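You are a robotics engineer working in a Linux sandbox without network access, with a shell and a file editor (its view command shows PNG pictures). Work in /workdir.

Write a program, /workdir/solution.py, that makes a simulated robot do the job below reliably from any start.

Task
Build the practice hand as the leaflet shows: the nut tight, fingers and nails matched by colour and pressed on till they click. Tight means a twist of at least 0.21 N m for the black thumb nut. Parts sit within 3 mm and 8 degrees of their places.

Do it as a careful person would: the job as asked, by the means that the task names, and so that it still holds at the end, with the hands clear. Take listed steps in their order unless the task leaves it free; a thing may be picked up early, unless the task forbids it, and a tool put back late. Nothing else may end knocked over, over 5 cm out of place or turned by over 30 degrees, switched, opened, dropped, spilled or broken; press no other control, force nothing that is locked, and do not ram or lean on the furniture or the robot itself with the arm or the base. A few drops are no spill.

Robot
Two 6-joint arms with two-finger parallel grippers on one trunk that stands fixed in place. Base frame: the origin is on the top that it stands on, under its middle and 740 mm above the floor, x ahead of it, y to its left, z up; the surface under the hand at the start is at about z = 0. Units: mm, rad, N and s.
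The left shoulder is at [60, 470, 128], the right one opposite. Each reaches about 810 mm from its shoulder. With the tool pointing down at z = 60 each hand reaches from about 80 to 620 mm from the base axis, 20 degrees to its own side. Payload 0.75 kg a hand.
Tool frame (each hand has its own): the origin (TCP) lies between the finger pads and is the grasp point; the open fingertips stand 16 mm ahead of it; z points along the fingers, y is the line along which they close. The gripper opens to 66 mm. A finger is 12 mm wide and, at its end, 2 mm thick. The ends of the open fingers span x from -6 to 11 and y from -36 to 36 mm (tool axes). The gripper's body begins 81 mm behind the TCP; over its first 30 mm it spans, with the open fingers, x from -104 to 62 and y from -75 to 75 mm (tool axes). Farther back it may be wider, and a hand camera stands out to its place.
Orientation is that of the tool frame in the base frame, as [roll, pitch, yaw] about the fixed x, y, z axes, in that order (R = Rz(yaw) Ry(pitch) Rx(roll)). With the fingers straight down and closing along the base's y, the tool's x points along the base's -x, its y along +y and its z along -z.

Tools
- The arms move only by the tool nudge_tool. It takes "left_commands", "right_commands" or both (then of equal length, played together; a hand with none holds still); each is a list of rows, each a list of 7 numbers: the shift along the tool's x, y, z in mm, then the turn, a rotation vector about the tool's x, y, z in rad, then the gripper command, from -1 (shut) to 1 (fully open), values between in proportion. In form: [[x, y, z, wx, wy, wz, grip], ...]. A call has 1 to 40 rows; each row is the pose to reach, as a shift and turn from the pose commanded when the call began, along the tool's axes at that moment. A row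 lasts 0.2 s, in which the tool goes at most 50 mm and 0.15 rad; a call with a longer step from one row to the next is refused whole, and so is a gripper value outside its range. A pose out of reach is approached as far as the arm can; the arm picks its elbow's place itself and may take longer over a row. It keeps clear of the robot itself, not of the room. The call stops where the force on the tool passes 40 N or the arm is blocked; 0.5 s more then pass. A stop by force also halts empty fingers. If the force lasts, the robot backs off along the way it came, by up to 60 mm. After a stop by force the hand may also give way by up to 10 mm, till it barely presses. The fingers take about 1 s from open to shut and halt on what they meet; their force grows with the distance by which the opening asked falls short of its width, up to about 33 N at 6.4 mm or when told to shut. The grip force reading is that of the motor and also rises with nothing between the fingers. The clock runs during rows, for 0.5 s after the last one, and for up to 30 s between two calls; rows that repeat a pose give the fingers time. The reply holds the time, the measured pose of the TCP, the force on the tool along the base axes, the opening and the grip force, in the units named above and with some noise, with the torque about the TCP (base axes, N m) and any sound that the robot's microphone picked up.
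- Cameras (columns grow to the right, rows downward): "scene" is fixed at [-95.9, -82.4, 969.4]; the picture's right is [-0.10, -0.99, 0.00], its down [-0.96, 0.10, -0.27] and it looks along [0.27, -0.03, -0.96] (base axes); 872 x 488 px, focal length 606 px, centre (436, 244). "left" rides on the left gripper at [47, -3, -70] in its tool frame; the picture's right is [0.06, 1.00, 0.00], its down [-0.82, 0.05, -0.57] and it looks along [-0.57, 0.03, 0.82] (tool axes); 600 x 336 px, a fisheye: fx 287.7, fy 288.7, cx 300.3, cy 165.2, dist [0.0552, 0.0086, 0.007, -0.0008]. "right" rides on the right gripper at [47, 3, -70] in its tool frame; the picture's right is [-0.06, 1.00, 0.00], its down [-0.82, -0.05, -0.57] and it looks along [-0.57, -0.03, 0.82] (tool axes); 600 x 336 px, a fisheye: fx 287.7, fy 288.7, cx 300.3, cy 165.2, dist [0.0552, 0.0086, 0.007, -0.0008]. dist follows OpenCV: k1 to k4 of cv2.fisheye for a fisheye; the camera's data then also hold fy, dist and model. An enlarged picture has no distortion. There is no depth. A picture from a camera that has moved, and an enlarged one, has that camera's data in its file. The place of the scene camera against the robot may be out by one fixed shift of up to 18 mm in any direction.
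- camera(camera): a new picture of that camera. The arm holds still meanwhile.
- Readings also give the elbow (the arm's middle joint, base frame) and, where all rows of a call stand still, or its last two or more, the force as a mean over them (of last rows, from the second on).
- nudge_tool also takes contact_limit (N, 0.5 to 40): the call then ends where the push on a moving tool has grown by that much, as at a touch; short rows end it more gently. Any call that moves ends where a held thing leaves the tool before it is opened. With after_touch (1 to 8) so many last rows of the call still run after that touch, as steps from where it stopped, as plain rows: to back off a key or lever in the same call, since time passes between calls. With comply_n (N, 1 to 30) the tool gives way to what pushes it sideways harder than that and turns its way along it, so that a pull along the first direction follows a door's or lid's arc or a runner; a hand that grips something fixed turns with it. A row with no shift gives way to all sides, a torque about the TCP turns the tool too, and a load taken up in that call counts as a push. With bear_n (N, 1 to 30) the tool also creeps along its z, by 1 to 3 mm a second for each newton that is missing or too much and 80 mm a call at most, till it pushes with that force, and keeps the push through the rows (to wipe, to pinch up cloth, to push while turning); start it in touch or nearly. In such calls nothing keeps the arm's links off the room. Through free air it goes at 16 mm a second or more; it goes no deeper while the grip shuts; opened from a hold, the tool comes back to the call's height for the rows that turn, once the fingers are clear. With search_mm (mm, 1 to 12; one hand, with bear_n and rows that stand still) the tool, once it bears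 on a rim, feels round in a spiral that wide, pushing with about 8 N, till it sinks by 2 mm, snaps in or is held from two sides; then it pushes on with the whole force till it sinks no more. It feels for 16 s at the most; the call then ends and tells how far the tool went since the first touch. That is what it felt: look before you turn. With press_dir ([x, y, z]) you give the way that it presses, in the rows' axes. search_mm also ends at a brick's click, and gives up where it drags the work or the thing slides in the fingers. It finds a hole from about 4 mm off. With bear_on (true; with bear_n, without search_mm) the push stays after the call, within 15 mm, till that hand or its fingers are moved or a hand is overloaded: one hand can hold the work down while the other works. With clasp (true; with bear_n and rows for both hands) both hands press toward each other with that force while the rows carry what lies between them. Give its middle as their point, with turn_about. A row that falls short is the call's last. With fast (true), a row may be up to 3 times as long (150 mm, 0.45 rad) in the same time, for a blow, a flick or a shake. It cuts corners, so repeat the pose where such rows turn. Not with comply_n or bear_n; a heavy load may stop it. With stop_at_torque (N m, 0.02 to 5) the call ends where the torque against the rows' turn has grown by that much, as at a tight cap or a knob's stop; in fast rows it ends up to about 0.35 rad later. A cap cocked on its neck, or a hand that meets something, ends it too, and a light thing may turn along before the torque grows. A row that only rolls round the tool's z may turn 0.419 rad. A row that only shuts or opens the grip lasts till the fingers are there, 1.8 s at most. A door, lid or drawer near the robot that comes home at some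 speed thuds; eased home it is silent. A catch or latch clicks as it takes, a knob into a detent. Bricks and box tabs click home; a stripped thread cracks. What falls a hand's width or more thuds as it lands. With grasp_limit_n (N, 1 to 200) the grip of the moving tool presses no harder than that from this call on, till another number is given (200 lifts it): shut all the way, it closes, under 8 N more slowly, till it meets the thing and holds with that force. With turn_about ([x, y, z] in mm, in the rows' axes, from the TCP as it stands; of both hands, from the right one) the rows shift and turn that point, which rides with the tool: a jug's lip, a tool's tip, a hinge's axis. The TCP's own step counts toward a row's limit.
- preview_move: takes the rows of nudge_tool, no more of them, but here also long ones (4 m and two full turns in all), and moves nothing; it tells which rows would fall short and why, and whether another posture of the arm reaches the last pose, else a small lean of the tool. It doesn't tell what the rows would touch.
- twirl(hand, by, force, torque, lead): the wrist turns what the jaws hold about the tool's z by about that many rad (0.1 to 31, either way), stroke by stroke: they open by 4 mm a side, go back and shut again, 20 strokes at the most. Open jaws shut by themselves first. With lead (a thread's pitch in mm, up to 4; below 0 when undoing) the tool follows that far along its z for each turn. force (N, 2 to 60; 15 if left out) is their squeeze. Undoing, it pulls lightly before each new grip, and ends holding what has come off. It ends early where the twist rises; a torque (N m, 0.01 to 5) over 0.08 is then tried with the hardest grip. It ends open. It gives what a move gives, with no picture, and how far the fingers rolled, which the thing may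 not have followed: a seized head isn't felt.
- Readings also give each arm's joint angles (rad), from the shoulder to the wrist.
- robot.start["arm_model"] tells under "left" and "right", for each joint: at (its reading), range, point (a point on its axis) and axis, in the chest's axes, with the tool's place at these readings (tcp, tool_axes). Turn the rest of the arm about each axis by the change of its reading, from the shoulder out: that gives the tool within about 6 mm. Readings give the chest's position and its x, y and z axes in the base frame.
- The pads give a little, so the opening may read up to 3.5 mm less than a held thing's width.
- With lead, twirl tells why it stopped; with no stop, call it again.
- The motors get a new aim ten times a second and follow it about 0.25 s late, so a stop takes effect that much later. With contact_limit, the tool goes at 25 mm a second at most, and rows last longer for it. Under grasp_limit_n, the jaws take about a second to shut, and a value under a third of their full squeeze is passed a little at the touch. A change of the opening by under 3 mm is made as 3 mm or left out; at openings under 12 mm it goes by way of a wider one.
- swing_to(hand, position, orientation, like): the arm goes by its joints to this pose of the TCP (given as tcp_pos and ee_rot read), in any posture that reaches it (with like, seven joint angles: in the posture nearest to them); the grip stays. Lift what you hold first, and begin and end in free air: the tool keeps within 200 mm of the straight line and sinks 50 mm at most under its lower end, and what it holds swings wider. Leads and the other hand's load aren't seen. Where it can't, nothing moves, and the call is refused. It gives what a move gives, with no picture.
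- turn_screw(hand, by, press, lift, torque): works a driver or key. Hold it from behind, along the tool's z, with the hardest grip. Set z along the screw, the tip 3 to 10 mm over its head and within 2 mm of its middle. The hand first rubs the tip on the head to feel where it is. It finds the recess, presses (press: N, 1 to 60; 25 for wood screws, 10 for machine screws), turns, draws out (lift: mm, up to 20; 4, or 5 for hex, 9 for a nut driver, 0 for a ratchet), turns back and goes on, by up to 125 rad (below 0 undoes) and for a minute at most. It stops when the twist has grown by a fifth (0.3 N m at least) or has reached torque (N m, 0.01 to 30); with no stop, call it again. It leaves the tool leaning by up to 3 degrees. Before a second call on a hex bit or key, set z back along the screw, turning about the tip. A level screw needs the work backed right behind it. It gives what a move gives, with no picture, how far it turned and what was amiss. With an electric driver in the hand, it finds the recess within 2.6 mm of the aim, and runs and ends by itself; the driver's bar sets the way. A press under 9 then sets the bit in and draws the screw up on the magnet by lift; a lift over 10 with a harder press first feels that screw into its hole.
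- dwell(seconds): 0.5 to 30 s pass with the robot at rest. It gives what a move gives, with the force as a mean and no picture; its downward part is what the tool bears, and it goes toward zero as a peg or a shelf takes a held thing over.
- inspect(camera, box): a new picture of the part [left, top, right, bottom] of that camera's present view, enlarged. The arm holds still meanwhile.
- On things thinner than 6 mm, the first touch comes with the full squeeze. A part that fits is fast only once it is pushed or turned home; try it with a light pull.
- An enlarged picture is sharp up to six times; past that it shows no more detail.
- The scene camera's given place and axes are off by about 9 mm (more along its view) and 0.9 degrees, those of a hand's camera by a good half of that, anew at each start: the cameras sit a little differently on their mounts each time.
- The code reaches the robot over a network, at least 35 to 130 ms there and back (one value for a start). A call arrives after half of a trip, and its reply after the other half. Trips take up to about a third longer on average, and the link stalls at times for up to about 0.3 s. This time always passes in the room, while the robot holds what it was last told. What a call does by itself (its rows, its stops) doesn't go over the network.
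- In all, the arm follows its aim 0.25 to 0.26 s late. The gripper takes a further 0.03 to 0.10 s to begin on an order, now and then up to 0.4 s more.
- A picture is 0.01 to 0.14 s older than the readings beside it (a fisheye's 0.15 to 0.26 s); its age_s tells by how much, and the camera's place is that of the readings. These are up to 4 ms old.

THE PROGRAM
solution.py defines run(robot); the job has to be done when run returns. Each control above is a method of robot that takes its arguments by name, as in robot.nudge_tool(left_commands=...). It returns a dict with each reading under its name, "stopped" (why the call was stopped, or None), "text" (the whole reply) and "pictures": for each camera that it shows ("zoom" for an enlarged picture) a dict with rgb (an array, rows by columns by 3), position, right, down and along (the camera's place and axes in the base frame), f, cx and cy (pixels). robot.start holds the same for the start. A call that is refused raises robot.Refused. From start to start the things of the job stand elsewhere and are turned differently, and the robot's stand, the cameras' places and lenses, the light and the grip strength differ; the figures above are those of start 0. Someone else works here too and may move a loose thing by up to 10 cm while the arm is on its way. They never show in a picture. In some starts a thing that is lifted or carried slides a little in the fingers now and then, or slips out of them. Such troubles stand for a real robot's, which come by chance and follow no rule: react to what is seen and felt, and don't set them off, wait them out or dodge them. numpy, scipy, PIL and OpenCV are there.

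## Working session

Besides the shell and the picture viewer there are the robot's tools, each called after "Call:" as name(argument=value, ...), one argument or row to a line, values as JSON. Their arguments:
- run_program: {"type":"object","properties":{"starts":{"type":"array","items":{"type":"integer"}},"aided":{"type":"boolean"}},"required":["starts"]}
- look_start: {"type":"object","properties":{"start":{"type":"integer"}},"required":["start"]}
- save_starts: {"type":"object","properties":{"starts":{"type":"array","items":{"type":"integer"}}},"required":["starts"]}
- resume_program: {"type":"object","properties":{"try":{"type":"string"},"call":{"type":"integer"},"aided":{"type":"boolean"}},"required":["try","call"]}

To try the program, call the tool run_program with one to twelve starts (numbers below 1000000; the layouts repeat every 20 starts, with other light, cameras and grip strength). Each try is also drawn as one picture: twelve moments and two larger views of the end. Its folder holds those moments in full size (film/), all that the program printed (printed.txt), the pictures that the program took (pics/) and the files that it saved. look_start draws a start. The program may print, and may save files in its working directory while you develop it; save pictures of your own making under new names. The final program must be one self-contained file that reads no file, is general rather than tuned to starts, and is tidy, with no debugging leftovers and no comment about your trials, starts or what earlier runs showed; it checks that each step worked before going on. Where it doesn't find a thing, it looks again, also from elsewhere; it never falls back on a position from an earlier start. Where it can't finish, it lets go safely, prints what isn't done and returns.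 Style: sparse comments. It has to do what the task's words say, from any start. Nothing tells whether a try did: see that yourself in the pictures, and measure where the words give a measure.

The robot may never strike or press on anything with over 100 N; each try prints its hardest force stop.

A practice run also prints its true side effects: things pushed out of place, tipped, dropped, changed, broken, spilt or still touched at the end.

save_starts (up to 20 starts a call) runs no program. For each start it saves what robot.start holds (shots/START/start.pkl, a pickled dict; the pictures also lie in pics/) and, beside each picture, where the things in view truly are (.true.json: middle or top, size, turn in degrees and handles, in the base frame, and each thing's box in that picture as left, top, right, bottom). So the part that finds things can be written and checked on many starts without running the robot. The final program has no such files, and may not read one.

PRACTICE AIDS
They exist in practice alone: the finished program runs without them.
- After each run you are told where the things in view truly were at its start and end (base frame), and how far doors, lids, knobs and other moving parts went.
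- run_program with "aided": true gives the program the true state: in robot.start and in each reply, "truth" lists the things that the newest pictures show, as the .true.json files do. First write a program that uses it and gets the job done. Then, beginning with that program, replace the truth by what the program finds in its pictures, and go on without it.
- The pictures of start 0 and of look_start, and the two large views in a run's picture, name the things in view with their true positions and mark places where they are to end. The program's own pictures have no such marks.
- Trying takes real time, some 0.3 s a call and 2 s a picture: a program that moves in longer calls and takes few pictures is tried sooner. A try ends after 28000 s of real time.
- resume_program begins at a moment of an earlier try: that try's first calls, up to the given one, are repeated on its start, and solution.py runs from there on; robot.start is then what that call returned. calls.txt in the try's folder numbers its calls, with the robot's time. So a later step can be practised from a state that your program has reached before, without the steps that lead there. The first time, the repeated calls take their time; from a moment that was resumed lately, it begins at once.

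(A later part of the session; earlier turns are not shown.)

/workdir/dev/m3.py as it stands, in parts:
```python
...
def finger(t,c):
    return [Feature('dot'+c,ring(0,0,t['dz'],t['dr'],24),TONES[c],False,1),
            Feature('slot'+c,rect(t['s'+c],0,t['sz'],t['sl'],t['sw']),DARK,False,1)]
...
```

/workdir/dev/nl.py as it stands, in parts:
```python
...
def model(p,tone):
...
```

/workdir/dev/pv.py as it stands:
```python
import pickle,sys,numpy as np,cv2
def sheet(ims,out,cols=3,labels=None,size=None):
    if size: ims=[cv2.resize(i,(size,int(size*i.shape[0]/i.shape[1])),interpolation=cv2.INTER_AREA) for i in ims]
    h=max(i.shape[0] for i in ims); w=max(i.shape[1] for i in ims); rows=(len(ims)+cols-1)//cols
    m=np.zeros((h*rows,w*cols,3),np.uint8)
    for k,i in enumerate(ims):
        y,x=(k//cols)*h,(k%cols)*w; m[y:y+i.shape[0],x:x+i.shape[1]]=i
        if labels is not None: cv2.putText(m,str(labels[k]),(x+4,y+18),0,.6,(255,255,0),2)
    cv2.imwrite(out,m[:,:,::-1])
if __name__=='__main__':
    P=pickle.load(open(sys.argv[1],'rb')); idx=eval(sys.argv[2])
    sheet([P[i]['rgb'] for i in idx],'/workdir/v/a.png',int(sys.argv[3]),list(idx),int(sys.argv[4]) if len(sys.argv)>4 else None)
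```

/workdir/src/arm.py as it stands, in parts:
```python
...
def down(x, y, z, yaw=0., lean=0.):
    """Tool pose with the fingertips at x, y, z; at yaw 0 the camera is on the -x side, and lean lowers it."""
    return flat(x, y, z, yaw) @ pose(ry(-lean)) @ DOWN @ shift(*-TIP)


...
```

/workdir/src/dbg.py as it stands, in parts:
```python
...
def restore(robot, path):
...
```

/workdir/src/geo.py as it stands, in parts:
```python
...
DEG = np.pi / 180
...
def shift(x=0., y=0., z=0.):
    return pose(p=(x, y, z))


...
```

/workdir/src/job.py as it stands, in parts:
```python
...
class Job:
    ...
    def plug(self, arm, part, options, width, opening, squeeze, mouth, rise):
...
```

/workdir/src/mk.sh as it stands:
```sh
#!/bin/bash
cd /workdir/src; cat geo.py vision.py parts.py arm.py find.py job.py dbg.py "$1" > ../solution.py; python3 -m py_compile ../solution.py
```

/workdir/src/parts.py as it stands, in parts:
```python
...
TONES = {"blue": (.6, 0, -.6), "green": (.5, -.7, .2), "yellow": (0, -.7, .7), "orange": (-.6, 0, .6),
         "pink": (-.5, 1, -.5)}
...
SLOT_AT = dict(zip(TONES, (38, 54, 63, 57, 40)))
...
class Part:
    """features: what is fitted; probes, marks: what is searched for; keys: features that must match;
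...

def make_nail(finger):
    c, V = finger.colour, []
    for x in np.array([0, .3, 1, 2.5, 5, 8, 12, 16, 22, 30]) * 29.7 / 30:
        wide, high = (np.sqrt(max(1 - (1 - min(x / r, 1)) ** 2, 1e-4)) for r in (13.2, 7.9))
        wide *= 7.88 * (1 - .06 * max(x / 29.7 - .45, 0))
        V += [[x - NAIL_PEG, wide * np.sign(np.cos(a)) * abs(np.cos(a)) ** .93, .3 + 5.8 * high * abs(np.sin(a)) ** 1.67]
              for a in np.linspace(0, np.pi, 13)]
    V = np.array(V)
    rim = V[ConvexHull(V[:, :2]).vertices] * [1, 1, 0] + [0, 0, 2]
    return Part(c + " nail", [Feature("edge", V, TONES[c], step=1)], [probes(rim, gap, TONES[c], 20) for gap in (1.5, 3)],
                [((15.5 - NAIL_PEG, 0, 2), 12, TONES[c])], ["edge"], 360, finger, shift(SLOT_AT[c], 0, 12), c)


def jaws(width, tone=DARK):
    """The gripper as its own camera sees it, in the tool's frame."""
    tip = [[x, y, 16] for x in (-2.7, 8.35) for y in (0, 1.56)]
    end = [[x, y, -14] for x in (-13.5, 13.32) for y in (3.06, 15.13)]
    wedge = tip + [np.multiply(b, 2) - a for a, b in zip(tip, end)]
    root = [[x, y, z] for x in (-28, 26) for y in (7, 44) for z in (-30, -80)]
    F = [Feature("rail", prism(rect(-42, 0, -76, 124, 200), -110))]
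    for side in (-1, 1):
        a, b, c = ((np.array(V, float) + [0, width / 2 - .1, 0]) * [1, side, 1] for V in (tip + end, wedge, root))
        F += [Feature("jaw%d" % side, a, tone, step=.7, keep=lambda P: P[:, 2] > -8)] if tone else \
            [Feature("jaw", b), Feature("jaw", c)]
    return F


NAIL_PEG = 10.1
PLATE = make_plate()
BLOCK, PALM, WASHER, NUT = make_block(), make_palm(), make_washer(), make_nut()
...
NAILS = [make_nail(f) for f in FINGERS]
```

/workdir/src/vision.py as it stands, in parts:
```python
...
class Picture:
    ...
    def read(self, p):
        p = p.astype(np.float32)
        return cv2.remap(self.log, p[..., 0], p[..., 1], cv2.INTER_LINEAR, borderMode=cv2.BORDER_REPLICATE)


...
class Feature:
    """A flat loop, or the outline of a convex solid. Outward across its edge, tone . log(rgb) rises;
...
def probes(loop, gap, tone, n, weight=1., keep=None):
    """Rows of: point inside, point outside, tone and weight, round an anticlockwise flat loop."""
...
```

```bash
cd /workdir/src; cat find.py dbg.py; for f in t_all.py t_nut.py t_nut2.py t_fin.py t_peg.py lib.py; do echo "--- $f"; cat $f; done
```

```text
# ---------------------------------------------------------------- finding things

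GOOD = .6


def outline_probes(view, feats, T, gap, most=90):
    S = sample_edges(view, feats, T, 1.5)
    S = S[np.abs(S[:, 6:9]).sum(1) > 0]
    S = S[np.isfinite(view.colours(apply(T, S[:, :3]))[:, 0])]
    S = S[::len(S) // most + 1]
    out = gap * unit(np.cross(S[:, 3:6], S[:, :3] - (inv(T) @ view.cam)[:3, 3]))
    return np.c_[S[:, :3] - out, S[:, :3] + out, S[:, 6:9], 1 / np.sqrt(S[:, 10])]


def refind(view, feats, T, sigma, pivot=(0, 0, 0), match=Fit.share, gap=1.5):
    """Fits a thing known to be near T; where that matches badly, from other starting poses too."""
    best = fit([view], feats, T, sigma, min(max(sigma[:2]) * 1.3, 3), pivot=pivot)
    if match(best) < .85:
        rows = outline_probes(view, feats, T, gap)
        if len(rows) > 8:
            poses = T @ scatter(sigma, 3000, pivot)
            for k in best_poses(view, rows, poses, 3, 2 * gap):
                U = polish(view, rows, poses[k], np.multiply(sigma, .3), pivot)
                best = max(best, fit([view], feats, U, sigma, 1.5, T, pivot), key=match)
    return best


def levelled(T, about):
    return pose(rz(yaw_of(T)), apply(T, about) - rz(yaw_of(T)) @ about)


def fit_lying(view, part, T, reach=2.5):
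    """Fits a part that lies free; it counts as level unless a tilt explains the picture better."""
    loose = fit([view], part.features, T, (8, 8, 5, 7, 7, 10), reach, pivot=part.middle)
    if tilt_of(loose.T) > 14 * DEG and part.match(loose) > GOOD:
        return loose
    level = fit([view], part.features, levelled(loose.T, part.middle), (8, 8, 3, .4, .4, 10), 2, pivot=part.middle)
    tilted = tilt_of(loose.T) > 3 * DEG and loose.count() > 1.06 * level.count()
    return loose if tilted or part.match(loose) > part.match(level) + .1 else level


def colour_at(view, P):
    rgb = np.exp(view.colours(P)) - 12
    rgb = rgb[np.isfinite(rgb[:, 0])]
    hue = np.angle((rgb @ np.exp(2j * np.pi / 3 * np.arange(3))).sum())
    return min(HUES, key=lambda c: abs(wrap(HUES[c] * DEG - hue)))


def search(view, part, area, floor, avoid=()):
    """The best match of a part within area (x0, x1, y0, y1) that is not at a place to avoid, or None."""
    yaws = np.arange(0, part.period or 1e-3, min(2.2 / part.size, 10 * DEG))
    tilts = [np.eye(3)]
    if part in FINGERS:
        tilts += [ry(a * DEG) for a in (-21, -11, 11, 21)]
    if part is NUT:
        tilts += [rotv(a * DEG * d) for a in (18, 36) for d in ring(0, 0, 0, 1, 12)]
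    turns = np.array([rz(a) @ R for a in yaws for R in tilts])
    poses = []
    for point, radius, tone in part.marks:
        for spot in round_spots(view, area, floor + point[2], radius, tone, int(np.clip((area[1] - area[0]) / 16, 3, 14))):
            T = np.tile(np.eye(4), (len(turns), 1, 1))
            T[:, :3, :3], T[:, :3, 3] = turns, spot - turns @ point
            poses.append(T)
    if not poses:
        return None
    poses = np.concatenate(poses)
    middles = poses[:, :2, :3] @ part.middle + poses[:, :2, 3]
    for place, radius in avoid:
        free = np.linalg.norm(middles - place[:2], axis=1) > radius
        poses, middles = poses[free], middles[free]
    best, best_score = None, 0
    for k in best_poses(view, part.probes, poses, 4, 8) if len(poses) else ():
        T = polish(view, part.probes, poses[k], (1.2, 1.2, 2, 2.5, 2.5, 80 / part.size), part.middle)
        if contrast(view, part.probes, T[None])[0] < .8 * best_score:
            continue
        result = fit_lying(view, part, T)
        score = contrast(view, part.probes, result.T[None])[0]
        if part.match(result) > .45 and score > .2 and score * part.match(result) > best_score \
                and (part not in NAILS or colour_at(view, apply(result.T, ring(5, 0, 4, 4, 12))) == part.colour):
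            best, best_score = result, score * part.match(result)
    return best


def search_plate(view, poses):
    found = []
    for k in best_poses(view, PLATE.probes, poses, 4, 15):
        T = polish(view, PLATE.probes, poses[k], (5, 5, 5, 1.5, 1.5, 2), PLATE.middle)
        found.append(fit([view], PLATE.features, T, (20, 20, 20, 4, 4, 5), 7, pivot=PLATE.middle))
        if PLATE.match(found[-1]) > .8:
            break
    return max(found, key=PLATE.match)


def ball(point, radius):
    return np.asarray(point, float) + radius * np.vstack([np.eye(3), -np.eye(3), ring(0, 0, 0, 1, 4, np.pi / 4)])


def around(part, T, margin):
    return (apply(T, part.hull)[:, None] + ball((0, 0, 0), margin)).reshape(-1, 3)


def calibrate_camera(arm):
    """Finds where the hand's camera truly sits, from the outline of the jaws."""
    view = arm.look(apply(arm.tool, np.vstack([ball((0, s * (arm.width / 2 + 3), 8), 20) for s in (-1, 1)])))
    view, feats = View(view.pictures, arm.given_mount), jaws(arm.width)
    rows = outline_probes(view, feats, np.eye(4), 1.)
    grid = np.mgrid[-16:16.1:1, -16:16.1:1, -16:16.1:4].reshape(3, -1).T
    poses = np.array([shift(*d) for d in grid @ arm.given_mount[:3, :3].T])
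    best = max((fit([view], feats, poses[k], (10, 10, 10, .4, .4, .4), 1.5, pivot=TIP)
                for k in best_poses(view, rows, poses, 3, 2)), key=Fit.count)
    if min(best.share("jaw-1"), best.share("jaw1")) < .8:
        return False
    arm.mount = inv(best.T) @ arm.given_mount
    return True


def calibrate_joints(arm, sightings, mount):
    """Fits the joints' zero errors and the arm's place to (motor angles, true camera pose) pairs."""
    sigma = np.r_[25, 25, 1, np.multiply([.1, .1, 4, .01, 3, 3, 3, 3, 3], DEG), .1, .1, .1, np.full(3, .2 * DEG)]

    def model(x):
        x = x * sigma
        return arm.shoulder @ twist(x[:6]), x[6:12], twist(x[12:]) @ mount

    def misfit(x):
        base, offset, cam = model(x)
        errors = [untwist(cam @ inv(seen) @ base @ forward(q + offset)) for q, seen in sightings]
        return np.r_[np.ravel(errors / np.repeat([.7, .12 * DEG], 3)), x]

    arm.base, arm.offset, arm.mount = model(least_squares(misfit, np.zeros(18), loss="soft_l1", f_scale=2).x)


import pickle, time, os
class Rec:
    def __init__(s, robot):
        s.r, s.start, s.Refused, s.log, s.n = robot, robot.start, robot.Refused, [], 0
        s.log.append(('start', {}, {k: v for k, v in robot.start.items() if k != 'pictures'}))
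        s.log[0][2]['pictures'] = {k: {a: b for a, b in p.items() if a != 'rgb'} for k, p in robot.start['pictures'].items()}
        s.pics = 0
    def __getattr__(s, name):
        def call(**k):
            s.n += 1
            try: r = getattr(s.r, name)(**k)
            except s.Refused as e:
                print('REFUSED', s.n, name, str(e)[:200]); s.log.append((name, k, str(e))); raise
            o = {a: b for a, b in r.items() if a != 'pictures'}
            if r.get('pictures'):
                s.pics += 1
                o['pictures'] = {a: dict({c: d for c, d in p.items() if c != 'rgb'}, n=s.pics) for a, p in r['pictures'].items()}
            s.log.append((name, k, o))
            if r.get('stopped'): print('STOP', s.n, name, r['stopped'][:110])
            odd = [l for l in r['text'].split('\n') if name not in ('inspect', 'camera') and not l.startswith(('t:', 'left_', 'right_', 'chest')) and 'joints allow' not in l and not l.startswith(('stops so far', 'stopped in row'))]
            if odd: print('  #', s.n, name, ' / '.join(odd)[:400])
            return r
        return call
    def save(s): pickle.dump(s.log, open('log.pkl', 'wb'))
np.set_printoptions(precision=2, suppress=True, linewidth=200)
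ALL = [PLATE, BLOCK, PALM, WASHER, NUT] + FINGERS + NAILS
def checkpoint(job, tag):
    n = job.robot.n + getattr(job, 'n0', 0)
    st = dict(arms={a.name: {k: v for k, v in vars(a).items() if k not in ('robot', 'lens', 'reply', 'part')} for a in (job.left, job.right)},
              scene_cam=job.scene_cam, at={p.name: T for p, T in job.at.items()}, built={p.name: T for p, T in job.built.items()},
              scene_lens=dict(job.scene_lens), lens={a.name: {k: v for k, v in a.lens.items() if k != 'rgb'} for a in (job.left, job.right)}, n=n)
    pickle.dump(st, open(f'st_{tag}.pkl', 'wb')); note(f'== {tag} call {n} cpu {time.process_time():.0f}')
def restore(robot, path):
    st = pickle.load(open(path, 'rb')); by = {p.name: p for p in ALL}
    robot.start = dict(robot.start, pictures=dict(st['lens'], scene=st['scene_lens']))
    for a in st['arms']:
        if a + '_tcp_pos' not in robot.start:
            robot.start.update({k: v for k, v in robot.r.dwell(seconds=.5).items() if k != 'pictures'}); robot.n += 1
    job = Job(robot); job.n0 = st['n']; job.scene_cam = st['scene_cam']
    for a in (job.left, job.right): vars(a).update(st['arms'][a.name])
    job.at = {by[k]: v for k, v in st['at'].items()}; job.built = {by[k]: v for k, v in st['built'].items()}
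    return job
VIEWS = [0]
def show(view, things, tag):
    ims = []
    for pic in view.pictures[:3]:
        im = np.ascontiguousarray(np.clip(np.exp(pic.log) - 12, 0, 255).astype(np.uint8))
        for feats, T in things:
            S = sample_edges(view, feats, T, .4); p = pic.project(apply(inv(view.cam) @ T, S[:, :3]))
            for q in p[pic.shows(p, 0)]: cv2.circle(im, (int(q[0] * 16), int(q[1] * 16)), 16, (0, 255, 255), -1, cv2.LINE_AA, 4)
        ims.append(im)
    VIEWS[0] += 1; os.makedirs('ov', exist_ok=True)
    cv2.imwrite(f'ov/{VIEWS[0]:03d}_{tag.replace(" ", "_")}.jpg', np.hstack(ims)[:, :, ::-1]); return VIEWS[0]
def u6(T): return untwist(T) / np.repeat([1, DEG], 3)
def note(*a): print(*a, file=open('notes.txt', 'a'))
_refind, _search = refind, search
def refind(view, feats, T, sigma, pivot=(0, 0, 0), *a, **k):
    r = _refind(view, feats, T, sigma, pivot, *a, **k)
    name = next((p.name for p in ALL if p.features is feats), 'asm'); n = show(view, [(feats, r.T)], name)
    note(f'  ov{n} {name} d', u6(inv(T @ shift(*pivot)) @ r.T @ shift(*pivot)), 'sd', r.spread(pivot), np.sqrt(np.diag(r.cov))[3:] / DEG, {str(x): f'{r.count(x)}/{(r.names == x).sum()}' for x in dict.fromkeys(r.names)})
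    return r
def search(view, part, *a, **k):
    r = _search(view, part, *a, **k)
    n = show(view, [(part.features, r.T)] if r else [], part.name) if view.pictures[0].size[0] == 600 else '-'
    note(f'  ov{n} search {part.name}', r and (apply(r.T, part.middle), round(yaw_of(r.T) / DEG, 1), round(tilt_of(r.T) / DEG, 1), round(part.match(r), 2)))
    return r
_settle = Arm.settle
def settle(s, T, point=TIP, *a, **k):
    n = s.robot.n; ok = _settle(s, T, point, *a, **k)
    note('  settle', ok, s.robot.n - n, np.array(s.miss(T, point)), logr(s.tool[:3, :3] @ T[:3, :3].T) / DEG, 'slack', (s.slack * 1000).round().astype(int).tolist()); return ok
Arm.settle = settle
def run(robot):
    robot = Rec(robot)
    try: test(robot)
    finally: robot.save()
--- t_all.py
def step_start(job):
    for arm in (job.left, job.right): job.park(arm)
    job.find_plate()
    for arm in (job.left, job.right): job.calibrate(arm)
    job.survey([BLOCK, PALM, WASHER, NUT] + FINGERS + NAILS)
def step_block(job):
    job.stack(job.left, BLOCK, [(flat(0,0,0,f) @ down(0,0,8,np.pi,-25*DEG), job.at[PLATE] @ BLOCK.home @ flat(0,0,0,f), 0) for f in (0, np.pi)], 46, 66)
def step_palm(job):
    job.stack(job.left, PALM, [(down(9,0,6,np.pi,-25*DEG), job.at[PLATE] @ PALM.home, 0)], 50, 66)
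def step_washer(job):
    job.at[WASHER] = levelled(job.at[WASHER], (0,0,0)) @ flat(0,0,0,yaw_of(job.at[PLATE]) - yaw_of(job.at[WASHER]))
    job.stack(job.left, WASHER, [(down(0,0,-.7,np.pi,-25*DEG), job.at[PLATE] @ WASHER.home, 0)], 22, 34, 15)
def test(robot):
    job = Job(robot)
    for f in (step_start, step_block, step_palm, step_washer):
        f(job); checkpoint(job, f.__name__[5:])
    arm = job.right; job.park(job.left)
    opts = [(flat(0,0,0,a*DEG) @ down(-TIP[0],0,4), job.at[PLATE] @ NUT.home @ flat(0,0,0,(60-a)*DEG), 0) for a in range(15,360,30)]
    held, goal = job.pick(arm, NUT, opts, 29, 44)
    note('held', apply(held, (0,0,0)), apply(held, (0,0,15)))
    home = inv(job.at[PLATE]) @ goal
    held, seat, point = job.line_up(arm, NUT, held, home, (0,0,STUD_TOP), 18)
    checkpoint(job, 'hover'); pickle.dump((held, home), open('held.pkl','wb'))
    job.lower(arm, seat, point, 1, 0)
    checkpoint(job, 'on')
    for k in range(2):
        arm.take(robot.twirl(hand='right', by=6, lead=1.25, force=20, torque=.3)); arm.lose_aim()
        note(arm.reply['text']); note(apply(arm.tool, point) - apply(seat, point))
    view = arm.look(ball(apply(job.at[PLATE], (0,0,80)), 25))
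    r = refind(view, NUT.features, job.at[PLATE] @ shift(z=15) @ home, (1,1,3,2,2,20))
--- t_nut.py
def test(robot):
    job = restore(robot, '/workdir/runs/027_start9/st_nuton.pkl')
    job.park(job.left); arm = job.right
    arm.jaws_to(42)
    job.travel(arm, job.at[PLATE] @ NUT.home @ down(0, 0, 35, 200*DEG), 120)
    job.screw_down(arm)
    arm.move(shift(z=50) @ arm.tool, free=False)
    job.verify(arm, NUT, job.built[NUT]); print(u6(job.built[NUT]))
    job.verify(arm, PALM, job.built[PALM]); print(u6(job.built[PALM]))
    checkpoint(job, 'nut')
--- t_nut2.py
def test(robot):
    job = restore(robot, '/workdir/runs/024_start9/st_snug.pkl'); arm = job.right
    def plate():
        view = arm.look(ball(apply(job.at[PLATE], (0,0,75)), 25), wide=True)
        r = refind(view, job.assembly(), job.at[PLATE], (2,2,1.5,.4,.4,4)); print('plate', u6(inv(job.at[PLATE]) @ r.T))
    arm.jaws_to(40, 200); arm.resync()
    arm.jaws_to(0); out = []
    for k in range(40):
        arm.play([arm.aim + [0,0,0,0,0,.035]] * 3); out.append((round(arm.q[5],3), round(arm.aim[5]-arm.q[5],3), arm.torque[2], arm.width))
        if arm.torque[2] > 1.3: break
    print(' '.join('%.2f/%.3f/%.2f/%.0f' % o for o in out))
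    arm.play([np.r_[arm.aim[:5], arm.q[5]]] * 3)
    arm.jaws_to(40); plate()
--- t_fin.py
def test(robot):
    job = restore(robot, '/workdir/runs/031_start9/st_green.pkl'); arm = job.right
    for part in FINGERS[2:]:
        goal = job.at[PLATE] @ job.built[PALM] @ part.home
        opts = [(down(12, 0, 8.5, side, lean * DEG), goal, .25 * (side > 0)) for side in (0, np.pi) for lean in (0, -12, 12)]
        job.plug(arm, part, opts, FINGER_WIDTH[part.colour], 30, 200, (0, 0, 6.7), 6.7)
    checkpoint(job, 'fingers')
    for part in NAILS[:1]:
        goal = job.at[PLATE] @ job.built[part.parent] @ part.home
        opts = [(down(5, 0, -1.5, side, lean * DEG), goal, .25 * (side > 0)) for side in (0, np.pi) for lean in (0, -12, 12)]
        job.plug(arm, part, opts, 15.8, 28, 20, (0, 0, 0), 6)
--- t_peg.py
def test(robot):
    job = restore(robot, '/workdir/runs/031_start9/st_green.pkl'); arm = job.right; part = NAILS[1]
    goal = job.at[PLATE] @ job.built[part.parent] @ part.home
    opts = [(down(5, 0, -1.5, np.pi), goal, 0)]
    held, goal = job.pick(arm, part, opts, 15.8, 28, 20)
    print('held', u6(DOWN @ held), arm.width)
    arm.move(shift(z=110) @ arm.tool)
    out = []
    job.left.jaws_to(66)
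    for yaw in (0, 90, 45):
        arm.move(down(230, -40, 150, yaw * DEG))
        if yaw == 0:
            job.left.move(down(230, 120, 170, -90 * DEG, 30 * DEG), down(230, 15, 130, -90 * DEG, 62 * DEG))
        v = arm.look(ball(arm.tip, 24))
        w = job.left.look(ball(arm.tip, 22))
        out.append((v, w, arm.tool))
    pickle.dump((held, [(a.cam, b.cam, T) for a, b, T in out]), open('cams.pkl', 'wb'))
    checkpoint(job, 'show')
--- lib.py
import pickle,sys,os,json,time
for _f in ('geo','vision','parts','arm','find','job'): exec(open(f'/workdir/src/{_f}.py').read())
```

```bash
cd /workdir/dev; ls; cat nl.py; cat ov.py; cat off.py
```

```text
G2.pkl
T1.pkl
T2.pkl
T3.pkl
T4.pkl
T5.pkl
T7.pkl
an1.py
an2.py
an3.py
an4.py
an5.py
base.py
bp.py
cam.py
core.py
devtools.py
e1.py
e2.py
f1.py
g1.py
g2.py
id1.py
id2.py
k1.py
kin.py
lf.py
m1.py
m2.py
m3.py
m4.py
m5.py
m6.py
m7.py
n1.py
n2.py
nl.py
off.py
ov.py
plot.py
pv.py
r1.py
r2.py
t1.py
t2.py
t3.py
t4.py
trace.py
exec(open('/workdir/dev/off.py').read())
from pv import sheet
V,S=looks('035_start9','035_start9/st_show.pkl'); V2,S2=looks('032_start9','032_start9/st_fingers.pkl')
held,cams=pickle.load(open('/workdir/runs/035_start9/cams.pkl','rb'))
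P0=dict(L=29.7,W=7.88,H=6.0,rw=13.2,rh=7.9,pw=2.,ph=2.,a=.93,b=1.67,taper=.06,droop=0.,z0=.3,px=10.1,pl=8.,pwid=4.,phigh=6.)
SG=dict(L=1,W=.5,H=1,rw=4,rh=4,pw=1,ph=1,a=.5,b=.7,taper=.1,droop=.2,z0=.5,px=2,pl=1,pwid=1,phigh=.5)
def model(p,tone):
    Vv=[]
    for x in np.array([0,.15,.5,1,1.7,2.5,3.7,5,6.5,8,10,12,14,16,22,26,30])*p['L']/30:
        wide,high=(max(1-(1-min(x/r,1))**e,1e-4)**(1/e) for r,e in ((p['rw'],p['pw']),(p['rh'],p['ph'])))
        wide*=p['W']*(1-p['taper']*max(x/p['L']-.45,0)); high*=p['H']*(1-p['droop']*(x/p['L'])**2)
        Vv+=[[x-p['px'],wide*np.sign(np.cos(a))*abs(np.cos(a))**p['a'],p['z0']+(high)*abs(np.sin(a))**p['b']] for a in np.linspace(0,np.pi,17)]
        Vv+=[[x-p['px'],s*wide,0] for s in (-1,1)]
    peg=np.vstack([rect(0,0,-p['phigh'],p['pl']-1,p['pwid']-1,.15,2),rect(0,0,-p['phigh']+.18,p['pl']-.36,p['pwid']-.36,.45,2),prism(rect(0,0,-p['phigh']+.6,p['pl'],p['pwid'],.6,3),0)])
    return [Feature('edge',Vv,tone,step=.5),Feature('peg',peg,tone,step=.4,keep=lambda P:P[:,2]<-1)]
items=[]
L=[v for v in V if v['side']=='left']; R=[v for v in V if v['side']=='right']
for v,(c1,c2,T) in zip(L,cams):
    view=View(v['view'].pictures,v['cam']); F=model(P0,TONES['green'])
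    r=refind(view,F,T@held,(4,4,4,2,2,2),(0,0,0)); D=r.T@inv(T@held)
    view=view.behind([(jaws(14.4,None),D@T)]); r=fit([view],F,r.T,(4,4,4,2,2,2),1); items.append([view,r.T,'green',D@T@held]); print(r.count(),len(r.good),u6(inv(T@held)@r.T))
v=R[-3]; items.append([v['view'],fit([v['view']],model(P0,TONES['green']),v['tool']@held,(1,1,1,1,1,1),1).T,'green',v['tool']@held])
for v in R[:2]:
    T=S['at']['green nail']; items.append([v['view'],fit([v['view']],model(P0,TONES['green']),T,(2,2,1,.3,.3,2),2).T,'green',None])
for v in V2[-3:]:
    r=search(v['view'],NAILS[0],(160,215,-320,-260),22); items.append([v['view'],levelled(r.T,(5,0,0)),'blue',None])
keys=list(P0); p=dict(P0)
def points(view,F,T):
    s=sample_edges(view,F,T,.5); m,st,gr,seen=find_edges(view,s,T,.7); ok=seen&(st>.08)
    X=apply(T,s[:,:3])-view.cam[:3,3]; X=X-m*(X*m).sum(1)[:,None]; X=X@view.cam[:3,:3]
    return (X[:,:2]/X[:,2:])[ok],s[ok,11].astype(int)
for it in range(4):
    obs=[points(v,model(p,TONES[c]),T) for v,T,c,_ in items]
    def res(x,split=False):
        q={k:P0[k]+x[i]*SG[k] for i,k in enumerate(keys)}; F=model(q,NONE); out=[]; pri=[x[:len(keys)]]
        for j,((v,T,c,T0),(uv,which)) in enumerate(zip(items,obs)):
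            U=T@twist(x[len(keys)+6*j:][:6]*[1,1,1,.01,.01,.01]); C=inv(v.cam)@U; e=np.zeros(len(uv))
            for k,f in enumerate(F):
                X=apply(C,f.verts); E=ConvexHull(X[:,:2]/X[:,2:]).equations
                e[which==k]=(uv[which==k]@E[:,:2].T+E[:,2]).max(1)*C[2,3]
            out.append(e/.06)
            if T0 is None: pri.append(np.r_[(U[2,3]-22.3)/1.,U[2,:2]/.005]*2)
            else: pri.append(logr(T0[:3,:3].T@U[:3,:3])/.03)
        return out if split else np.concatenate(out+pri)
    x0=np.r_[[(p[k]-P0[k])/SG[k] for k in keys],np.zeros(6*len(items))]
    r=least_squares(res,x0,loss='soft_l1',max_nfev=15,diff_step=None); x=r.x
    p={k:P0[k]+x[i]*SG[k] for i,k in enumerate(keys)}; print({k:round(float(v),2) for k,v in p.items()},[round(float(np.median(abs(e)))*.06,3) for e in res(x,True)])
    for j,i in enumerate(items): i[1]=i[1]@twist(x[len(keys)+6*j:][:6]*[1,1,1,.01,.01,.01])
print([i[1][2,3].round(2) for i in items[4:]], u6(DOWN@inv(R[-3]['tool'])@items[3][1]))
ims=[]
for v,T,c,_ in items:
    pic=v.pictures[0]; im=np.ascontiguousarray(np.clip(np.exp(pic.log)-12,0,255).astype(np.uint8)); s=sample_edges(v,model(p,TONES[c]),T,.4)
    for q in pic.project(apply(inv(v.cam)@T,s[:,:3])): cv2.circle(im,(int(q[0]*16),int(q[1]*16)),12,(255,0,255),-1,cv2.LINE_AA,4)
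    ims.append(im)
sheet([i[130:480,60:540] for i in ims[:3]]+[ims[3][150:580,60:540]],'/workdir/v/a.png',2,None,640)
import sys,glob,cv2,numpy as np
sys.path.insert(0,'/workdir/dev'); from pv import sheet
ims=[];lab=[]
for a in sys.argv[2].split(','):
    n,*k=a.split(':'); f=glob.glob(f'{sys.argv[1]}/ov/{int(n):03d}_*')[0]; im=cv2.imread(f)[:,:,::-1]
    for j in (map(int,k) if k else range(im.shape[1]//600)): ims.append(im[:,600*j:600*j+600]); lab.append(f'{n}:{j}')
sheet(ims,'/workdir/v/a.png',int(sys.argv[3]) if len(sys.argv)>3 else 3,lab,int(sys.argv[4]) if len(sys.argv)>4 else 450)
import pickle,glob,json,sys
exec(open('/workdir/src/lib.py').read())
np.set_printoptions(precision=2, suppress=True, linewidth=200)
ALL=[PLATE,BLOCK,PALM,WASHER,NUT]+FINGERS+NAILS; BY={p.name:p for p in ALL}
def u6(T): return untwist(T)/np.repeat([1,DEG],3)
def looks(run, st):
    """Hand-camera views of a run, in order."""
    L=pickle.load(open(f'/workdir/runs/{run}/log.pkl','rb')); S=pickle.load(open(f'/workdir/runs/{st}','rb'))
    files=sorted(f for f in glob.glob(f'/workdir/runs/{run}/pics/*.png') if not f.split('/')[-1].startswith('000'))
    key=lambda p:(p['f'],p['cx'],p['cy'],tuple(p['position'])); files={key(json.load(open(f[:-3]+'json'))):f for f in files}
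    out=[]; prev=None; width={'left':66,'right':66}
    for i,(n,k,r) in enumerate(L):
        if isinstance(r,dict):
            for s in width: width[s]=r.get(s+'_width',width[s])
        if n=='inspect' and k['camera']!='scene':
            p=dict(r['pictures']['zoom']); p['rgb']=cv2.imread(files[key(p)])[:,:,::-1]; A=S['arms'][k['camera']]
            if prev!=i-1 or out[-1]['side']!=k['camera']:
                q=inverse(inv(A['shoulder'])@camera_pose(p)@inv(A['given_mount'])); tool=A['base']@forward(q+A['offset'])
                out.append(dict(call=i,pics=[],tool=tool,cam=tool@A['mount'],width=width[k['camera']],side=k['camera']))
            out[-1]['pics'].append(p); prev=i
    for o in out: o['view']=View([Picture(p) for p in o['pics']],o['cam'],[(jaws(o['width'],None),o['tool'])])
    return out,S
def resid(view,feats,T):
    """Mean outward offset (mm) of the found edges, by feature name."""
    S=sample_edges(view,feats,T,.4); m,st,gr,seen=find_edges(view,S,T,.5)
    e=-((apply(T,S[:,:3])-view.cam[:3,3])*m).sum(1); ok=seen&(st>.06); names=np.array([f.name for f in feats])[S[:,11].astype(int)]
    return {str(n):round(float(np.median(e[ok&(names==n)])),2) for n in dict.fromkeys(names) if (ok&(names==n)).sum()>4}
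```

```bash
cd /workdir; ls runs/035_start9 runs/035_start9/pics; cat runs/035_start9/notes.txt | head -30; cat dev/pv.py; ls shots | head -30; python3 - <<'E'
import json
t=json.load(open('/workdir/shots/9/pics/000_scene.true.json'))
print(type(t))
for k in (t if isinstance(t,list) else t.get('things',t)):
    print(k)
E
```

```text
runs/035_start9:
calls.txt
cams.pkl
film
film.png
log.pkl
notes.txt
ov
pics
printed.txt
solution.py
st_show.pkl

runs/035_start9/pics:
446_zoom.json
446_zoom.png
450_zoom.json
450_zoom.png
452_zoom.json
452_zoom.png
458_zoom.json
458_zoom.png
464_zoom.json
464_zoom.png
465_zoom.json
465_zoom.png
468_zoom.json
468_zoom.png
469_zoom.json
469_zoom.png
471_zoom.json
471_zoom.png
472_zoom.json
472_zoom.png
  ov1 search green nail (array([ 343.55, -285.87,   26.83]), np.float64(-88.7), np.float64(3.1), np.float64(1.0))
  ov2 green nail d [-0.24  0.18 -0.61 -0.01 -0.11  0.06] sd [0.14 0.04 0.29] [0.39 0.35 0.24] {'edge': '85/85'}
  settle True 1 [0.66 2.01] [ 0.06 -0.13  0.37] slack [[0, -26, -11, -2, -5, 0], [5, -5, 4, 4, 5, 7]]
gripped green nail 14.4 18.0 [-1.07 -0.05 -0.25 -0.16  0.04  0.34]
  ov3 green nail d [-2.19 -0.44 -0.71  0.39  0.71 -0.3 ] sd [0.34 0.09 0.55] [2.3  0.88 0.35] {'edge': '30/53'}
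== show call 416 cpu 1
import pickle,sys,numpy as np,cv2
def sheet(ims,out,cols=3,labels=None,size=None):
    if size: ims=[cv2.resize(i,(size,int(size*i.shape[0]/i.shape[1])),interpolation=cv2.INTER_AREA) for i in ims]
    h=max(i.shape[0] for i in ims); w=max(i.shape[1] for i in ims); rows=(len(ims)+cols-1)//cols
    m=np.zeros((h*rows,w*cols,3),np.uint8)
    for k,i in enumerate(ims):
        y,x=(k//cols)*h,(k%cols)*w; m[y:y+i.shape[0],x:x+i.shape[1]]=i
        if labels is not None: cv2.putText(m,str(labels[k]),(x+4,y+18),0,.6,(255,255,0),2)
    cv2.imwrite(out,m[:,:,::-1])
if __name__=='__main__':
    P=pickle.load(open(sys.argv[1],'rb')); idx=eval(sys.argv[2])
    sheet([P[i]['rgb'] for i in idx],'/workdir/v/a.png',int(sys.argv[3]),list(idx),int(sys.argv[4]) if len(sys.argv)>4 else None)
0
1
10
11
12
13
14
15
16
17
18
19
2
3
4
5
6
7
8
9
<class 'dict'>
{'name': 'black trainer plate', 'centre': [231.0, -41.0, 44.0], 'size': [190.0, 235.0, 72.0], 'yaw': -90.0, 'tilt': 0, 'foot_top_z': [8.0, 80.0], 'box': [369, 191, 471, 310]}
{'name': 'pink wrist block', 'centre': [110.0, 251.0, 18.0], 'size': [46.0, 74.0, 20.0], 'yaw': -155.0, 'tilt': 0, 'foot_top_z': [8.0, 28.0], 'box': [235, 288, 284, 328]}
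{'name': 'practice palm', 'centre': [275.0, 179.0, 19.0], 'size': [108.0, 149.0, 22.0], 'yaw': -90.0, 'tilt': 0, 'foot_top_z': [8.0, 30.0], 'box': [281, 188, 334, 263]}
{'name': 'wrist washer', 'centre': [233.0, 94.0, 17.0], 'size': [22.0, 22.0, 2.0], 'yaw': -90.0, 'tilt': 0, 'foot_top_z': [16.0, 18.0], 'box': [344, 240, 356, 252]}
{'name': 'black thumb nut', 'centre': [163.0, 93.0, 16.0], 'size': [30.0, 30.0, 15.0], 'yaw': -90.0, 'tilt': 0, 'foot_top_z': [8.0, 23.0], 'box': [339, 273, 356, 290]}
{'name': 'practice thumb', 'centre': [287.0, -198.0, 16.0], 'size': [57.0, 45.0, 16.0], 'yaw': 58.0, 'tilt': 0, 'foot_top_z': [8.0, 25.0], 'box': [488, 217, 519, 228]}
{'name': 'index finger', 'centre': [131.0, -207.0, 16.0], 'size': [44.0, 73.0, 16.0], 'yaw': 24.0, 'tilt': 0, 'foot_top_z': [8.0, 25.0], 'box': [490, 297, 531, 307]}
{'name': 'middle finger', 'centre': [340.0, -211.0, 16.0], 'size': [28.0, 83.0, 16.0], 'yaw': 8.0, 'tilt': 0, 'foot_top_z': [8.0, 25.0], 'box': [488, 193, 531, 203]}
{'name': 'ring finger', 'centre': [183.0, -209.0, 16.0], 'size': [26.0, 77.0, 16.0], 'yaw': -8.0, 'tilt': 0, 'foot_top_z': [8.0, 25.0], 'box': [489, 270, 531, 280]}
{'name': 'little finger', 'centre': [235.0, -200.0, 16.0], 'size': [37.0, 59.0, 16.0], 'yaw': -24.0, 'tilt': 0, 'foot_top_z': [8.0, 25.0], 'box': [489, 244, 521, 253]}
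{'name': 'blue false nail', 'centre': [185.0, -304.0, 22.0], 'size': [31.0, 25.0, 12.0], 'yaw': 58.0, 'tilt': 0, 'foot_top_z': [16.0, 28.0], 'box': [552, 271, 569, 279]}
{'name': 'green false nail', 'centre': [339.0, -302.0, 22.0], 'size': [23.0, 31.0, 12.0], 'yaw': 24.0, 'tilt': 0, 'foot_top_z': [16.0, 28.0], 'box': [548, 194, 564, 201]}
{'name': 'yellow false nail', 'centre': [235.0, -302.0, 22.0], 'size': [18.0, 31.0, 12.0], 'yaw': 8.0, 'tilt': 0, 'foot_top_z': [16.0, 28.0], 'box': [551, 244, 567, 252]}
{'name': 'orange false nail', 'centre': [288.0, -301.0, 22.0], 'size': [18.0, 31.0, 12.0], 'yaw': -8.0, 'tilt': 0, 'foot_top_z': [16.0, 28.0], 'box': [549, 219, 566, 226]}
{'name': 'pink false nail', 'centre': [133.0, -304.0, 22.0], 'size': [23.0, 31.0, 12.0], 'yaw': -24.0, 'tilt': 0, 'foot_top_z': [16.0, 28.0], 'box': [554, 298, 571, 306]}
{'name': 'teal face towel', 'centre': [375.0, 419.0, 22.0], 'corners': [[355.0, 314.0, 17.0], [376.0, 307.0, 20.0], [468.0, 492.0, 5.0], [277.0, 532.0, 3.0]], 'top_z': 56.0, 'own_corners': [[468.0, 492.0, 5.0], [379.0, 391.0, 3.0], [439.0, 387.0, 14.0], [277.0, 532.0, 3.0]], 'lies_open': 0.24, 'box': [124, 132, 250, 222]}
```

View /workdir/v/a.png

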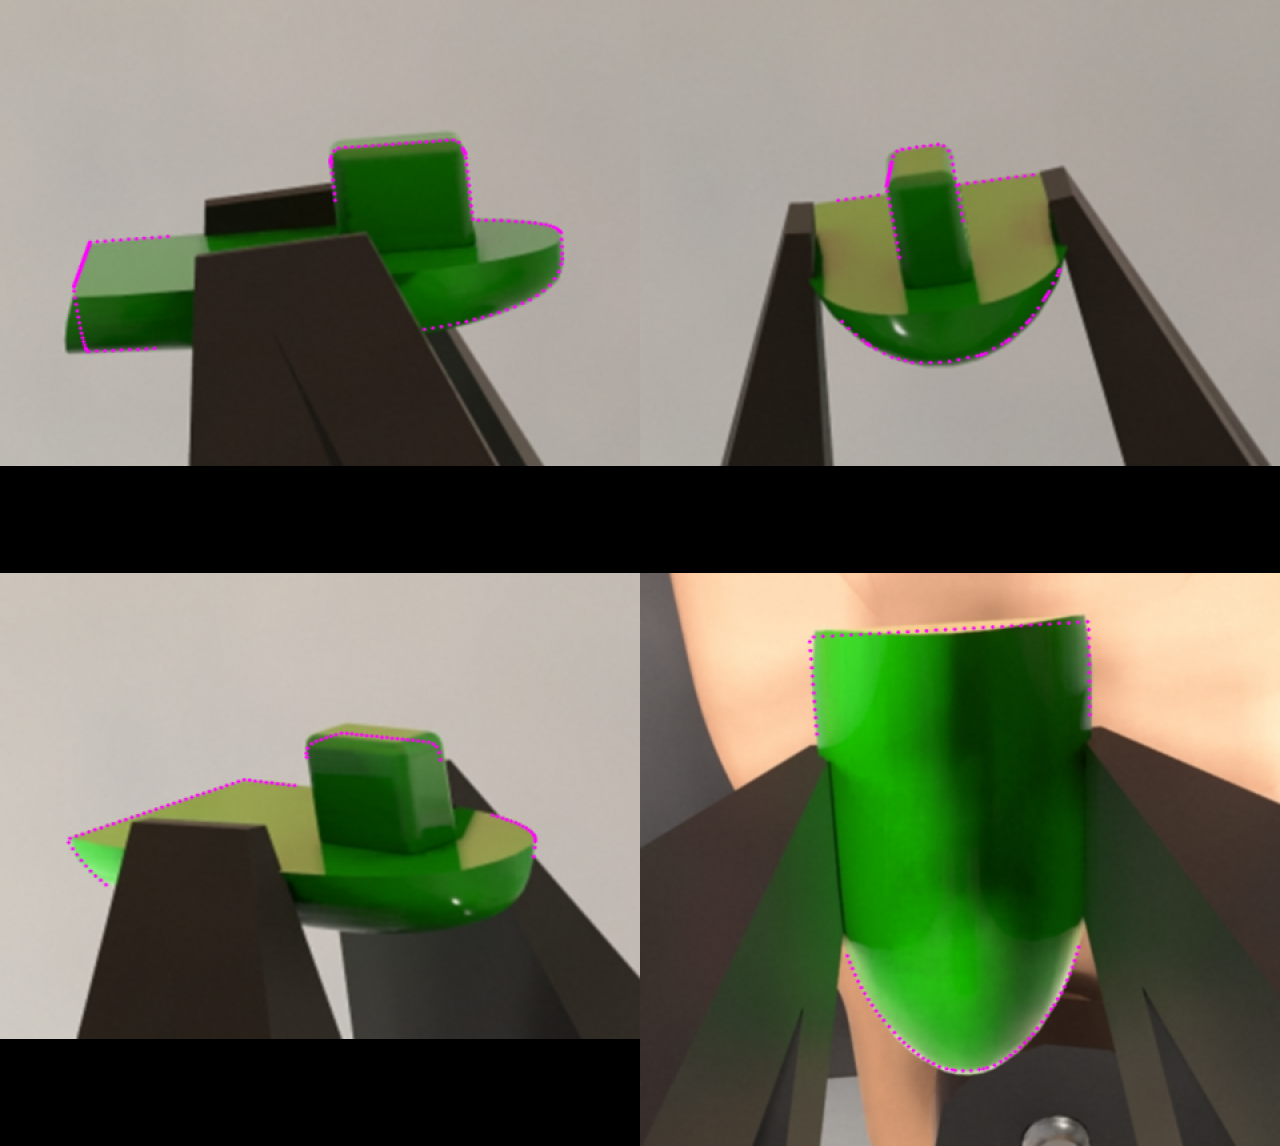

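```bash
cd /workdir/dev; python3 - <<'E'
s=open('nl.py').read()
s=s.replace("P0=dict(L=29.7,W=7.88,H=6.0,rw=13.2,rh=7.9,pw=2.,ph=2.,a=.93,b=1.67,taper=.06,droop=0.,z0=.3,px=10.1,pl=8.,pwid=4.,phigh=6.)",
"P0=dict(L=29.2,W=8.,H=5.7,rw=15.,rh=15.,pw=2.2,ph=2.8,a=.8,b=1.7,taper=.06,droop=0.,z0=.3,px=9.4,pl=8.,pwid=4.,phigh=6.,sl=1.)")
s=s.replace("SG=dict(L=1,W=.5,H=1,rw=4,rh=4,pw=1,ph=1,a=.5,b=.7,taper=.1,droop=.2,z0=.5,px=2,pl=1,pwid=1,phigh=.5)",
"SG=dict(L=1,W=.02,H=.3,rw=4,rh=4,pw=1,ph=1,a=.5,b=.7,taper=.1,droop=.2,z0=.5,px=2,pl=.3,pwid=.3,phigh=.1,sl=1)")
s=s.replace("Vv+=[[x-p['px'],wide*np.sign","Vv+=[[x-p['px']+(x>p['L']-.01)*p['sl']*abs(np.sin(a))**p['b'],wide*np.sign")
s=s.replace("Feature('edge',Vv,tone,step=.5),Feature('peg',peg,tone,step=.4,keep=lambda P:P[:,2]<-1)","Feature('edge',Vv,np.multiply(tone,TW),step=.5,blend=BL),Feature('peg',peg,np.multiply(tone,TW),step=.4,keep=lambda P:P[:,2]<-1,blend=BL)")
s=s.replace("def model(","TW,BL=.3,1.\ndef model(")
s=s.replace("(U[2,3]-22.3)/1.","(U[2,3]-22.)/.5")
open('nl.py','w').write(s)
E
time python3 nl.py
```

```text
117 161 [ 2.9   6.49  1.97  6.49  3.72 -3.06]
103 114 [ 7.37 -0.6   1.87 -1.45  1.04  0.14]
86 105 [ 5.46  2.91  1.84 -0.39  1.13 -1.4 ]
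{'L': 29.34, 'W': 8.0, 'H': 5.78, 'rw': 17.27, 'rh': 18.02, 'pw': 2.39, 'ph': 3.02, 'a': 0.68, 'b': 1.91, 'taper': 0.06, 'droop': 0.01, 'z0': -0.02, 'px': 9.43, 'pl': 8.08, 'pwid': 3.94, 'phigh': 5.98, 'sl': 1.67} [0.037, 0.052, 0.045, 0.056, 0.041, 0.046, 0.036, 0.043, 0.057]
{'L': 29.21, 'W': 7.99, 'H': 5.69, 'rw': 17.02, 'rh': 21.02, 'pw': 2.36, 'ph': 3.33, 'a': 0.79, 'b': 1.54, 'taper': 0.05, 'droop': 0.06, 'z0': 0.04, 'px': 9.29, 'pl': 8.07, 'pwid': 3.93, 'phigh': 5.96, 'sl': 1.57} [0.044, 0.052, 0.051, 0.045, 0.035, 0.038, 0.028, 0.046, 0.046]
{'L': 29.2, 'W': 7.98, 'H': 5.23, 'rw': 16.76, 'rh': 23.72, 'pw': 2.34, 'ph': 3.46, 'a': 0.71, 'b': 1.65, 'taper': 0.04, 'droop': 0.13, 'z0': 0.0, 'px': 9.1, 'pl': 8.03, 'pwid': 3.81, 'phigh': 6.04, 'sl': 1.34} [0.025, 0.059, 0.044, 0.044, 0.028, 0.038, 0.021, 0.045, 0.036]
{'L': 29.2, 'W': 7.98, 'H': 5.23, 'rw': 16.78, 'rh': 23.71, 'pw': 2.34, 'ph': 3.51, 'a': 0.74, 'b': 1.62, 'taper': 0.04, 'droop': 0.12, 'z0': 0.0, 'px': 9.09, 'pl': 8.02, 'pwid': 3.79, 'phigh': 6.05, 'sl': 1.32} [0.024, 0.064, 0.044, 0.051, 0.029, 0.041, 0.02, 0.046, 0.033]
[np.float64(22.54), np.float64(22.1), np.float64(22.01), np.float64(21.23), np.float64(21.78)] [  5.46   0.03 -15.66  -3.02  -0.43 179.64]
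real	0m22.955s
user	0m27.380s
sys	0m0.408s
```

View /workdir/v/a.png

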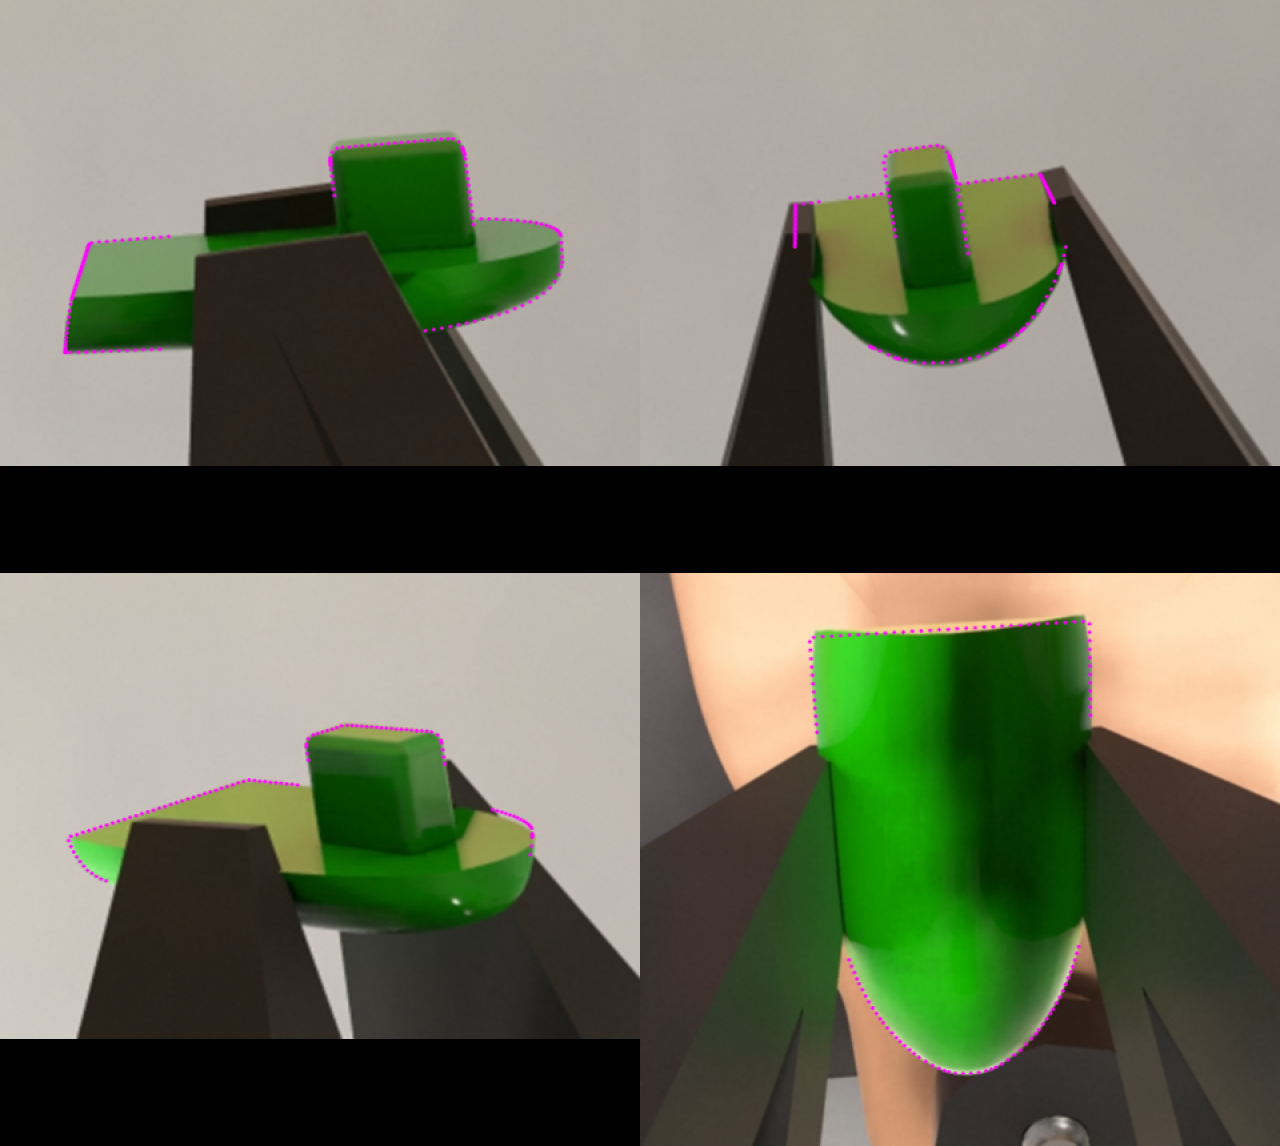

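```bash
cd /workdir/src; python3 - <<'E'
s=open('parts.py').read()
a=s.index("def make_nail"); b=s.index("def jaws")
s=s[:a]+'''def make_nail(finger):
    c, V, a = finger.colour, [], np.linspace(0, np.pi, 15)
    for x in (0, .15, .5, 1, 1.7, 2.5, 3.7, 5, 6.5, 8, 10, 12, 14, 17, 29.4):
        wide, high = ((1 - (1 - min(x / r, 1)) ** e + 1e-4) ** (1 / e) for r, e in ((17, 2.36), (20, 3.3)))
        y = (8 - .015 * max(x - 13, 0)) * wide * np.sign(np.cos(a)) * np.abs(np.cos(a)) ** .75
        z = 5.6 * high * np.abs(np.sin(a)) ** 1.6
        V.append(np.c_[x - 9.3 + .23 * z * (x > 29), y, z])
    V = np.vstack(V)
    rim = V[ConvexHull(V[:, :2]).vertices] * [1, 1, 0] + [0, 0, 2]
    return Part(c + " nail", [Feature("edge", V, np.multiply(TONES[c], .6), step=1, blend=.5)],
                [probes(rim, gap, TONES[c], 20) for gap in (1.5, 3)], [((6, 0, 2), 12, TONES[c])], ["edge"],
                360, finger, shift(SLOT_AT[c], 0, 12), c)


'''+s[b:]
s=s.replace("NAIL_PEG = 10.1\n","")
open('parts.py','w').write(s)
E
cat > t_nail.py <<'E'
def test(robot):
    job = restore(robot, '/workdir/runs/031_start9/st_green.pkl'); arm = job.right
    for part in NAILS[:2]:
        goal = job.at[PLATE] @ job.built[part.parent] @ part.home
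        opts = [(down(4, 0, -1.2, np.pi, -25 * DEG), goal, 0)]
        job.plug(arm, part, opts, 15.8, 28, 200, (0, 0, 0), 6)
E
./mk.sh t_nail.py; tail -3 /workdir/runs/031_start9/calls.txt
```

```text
389 763.8 s inspect
390 763.9 s inspect
391 764.0 s inspect
```

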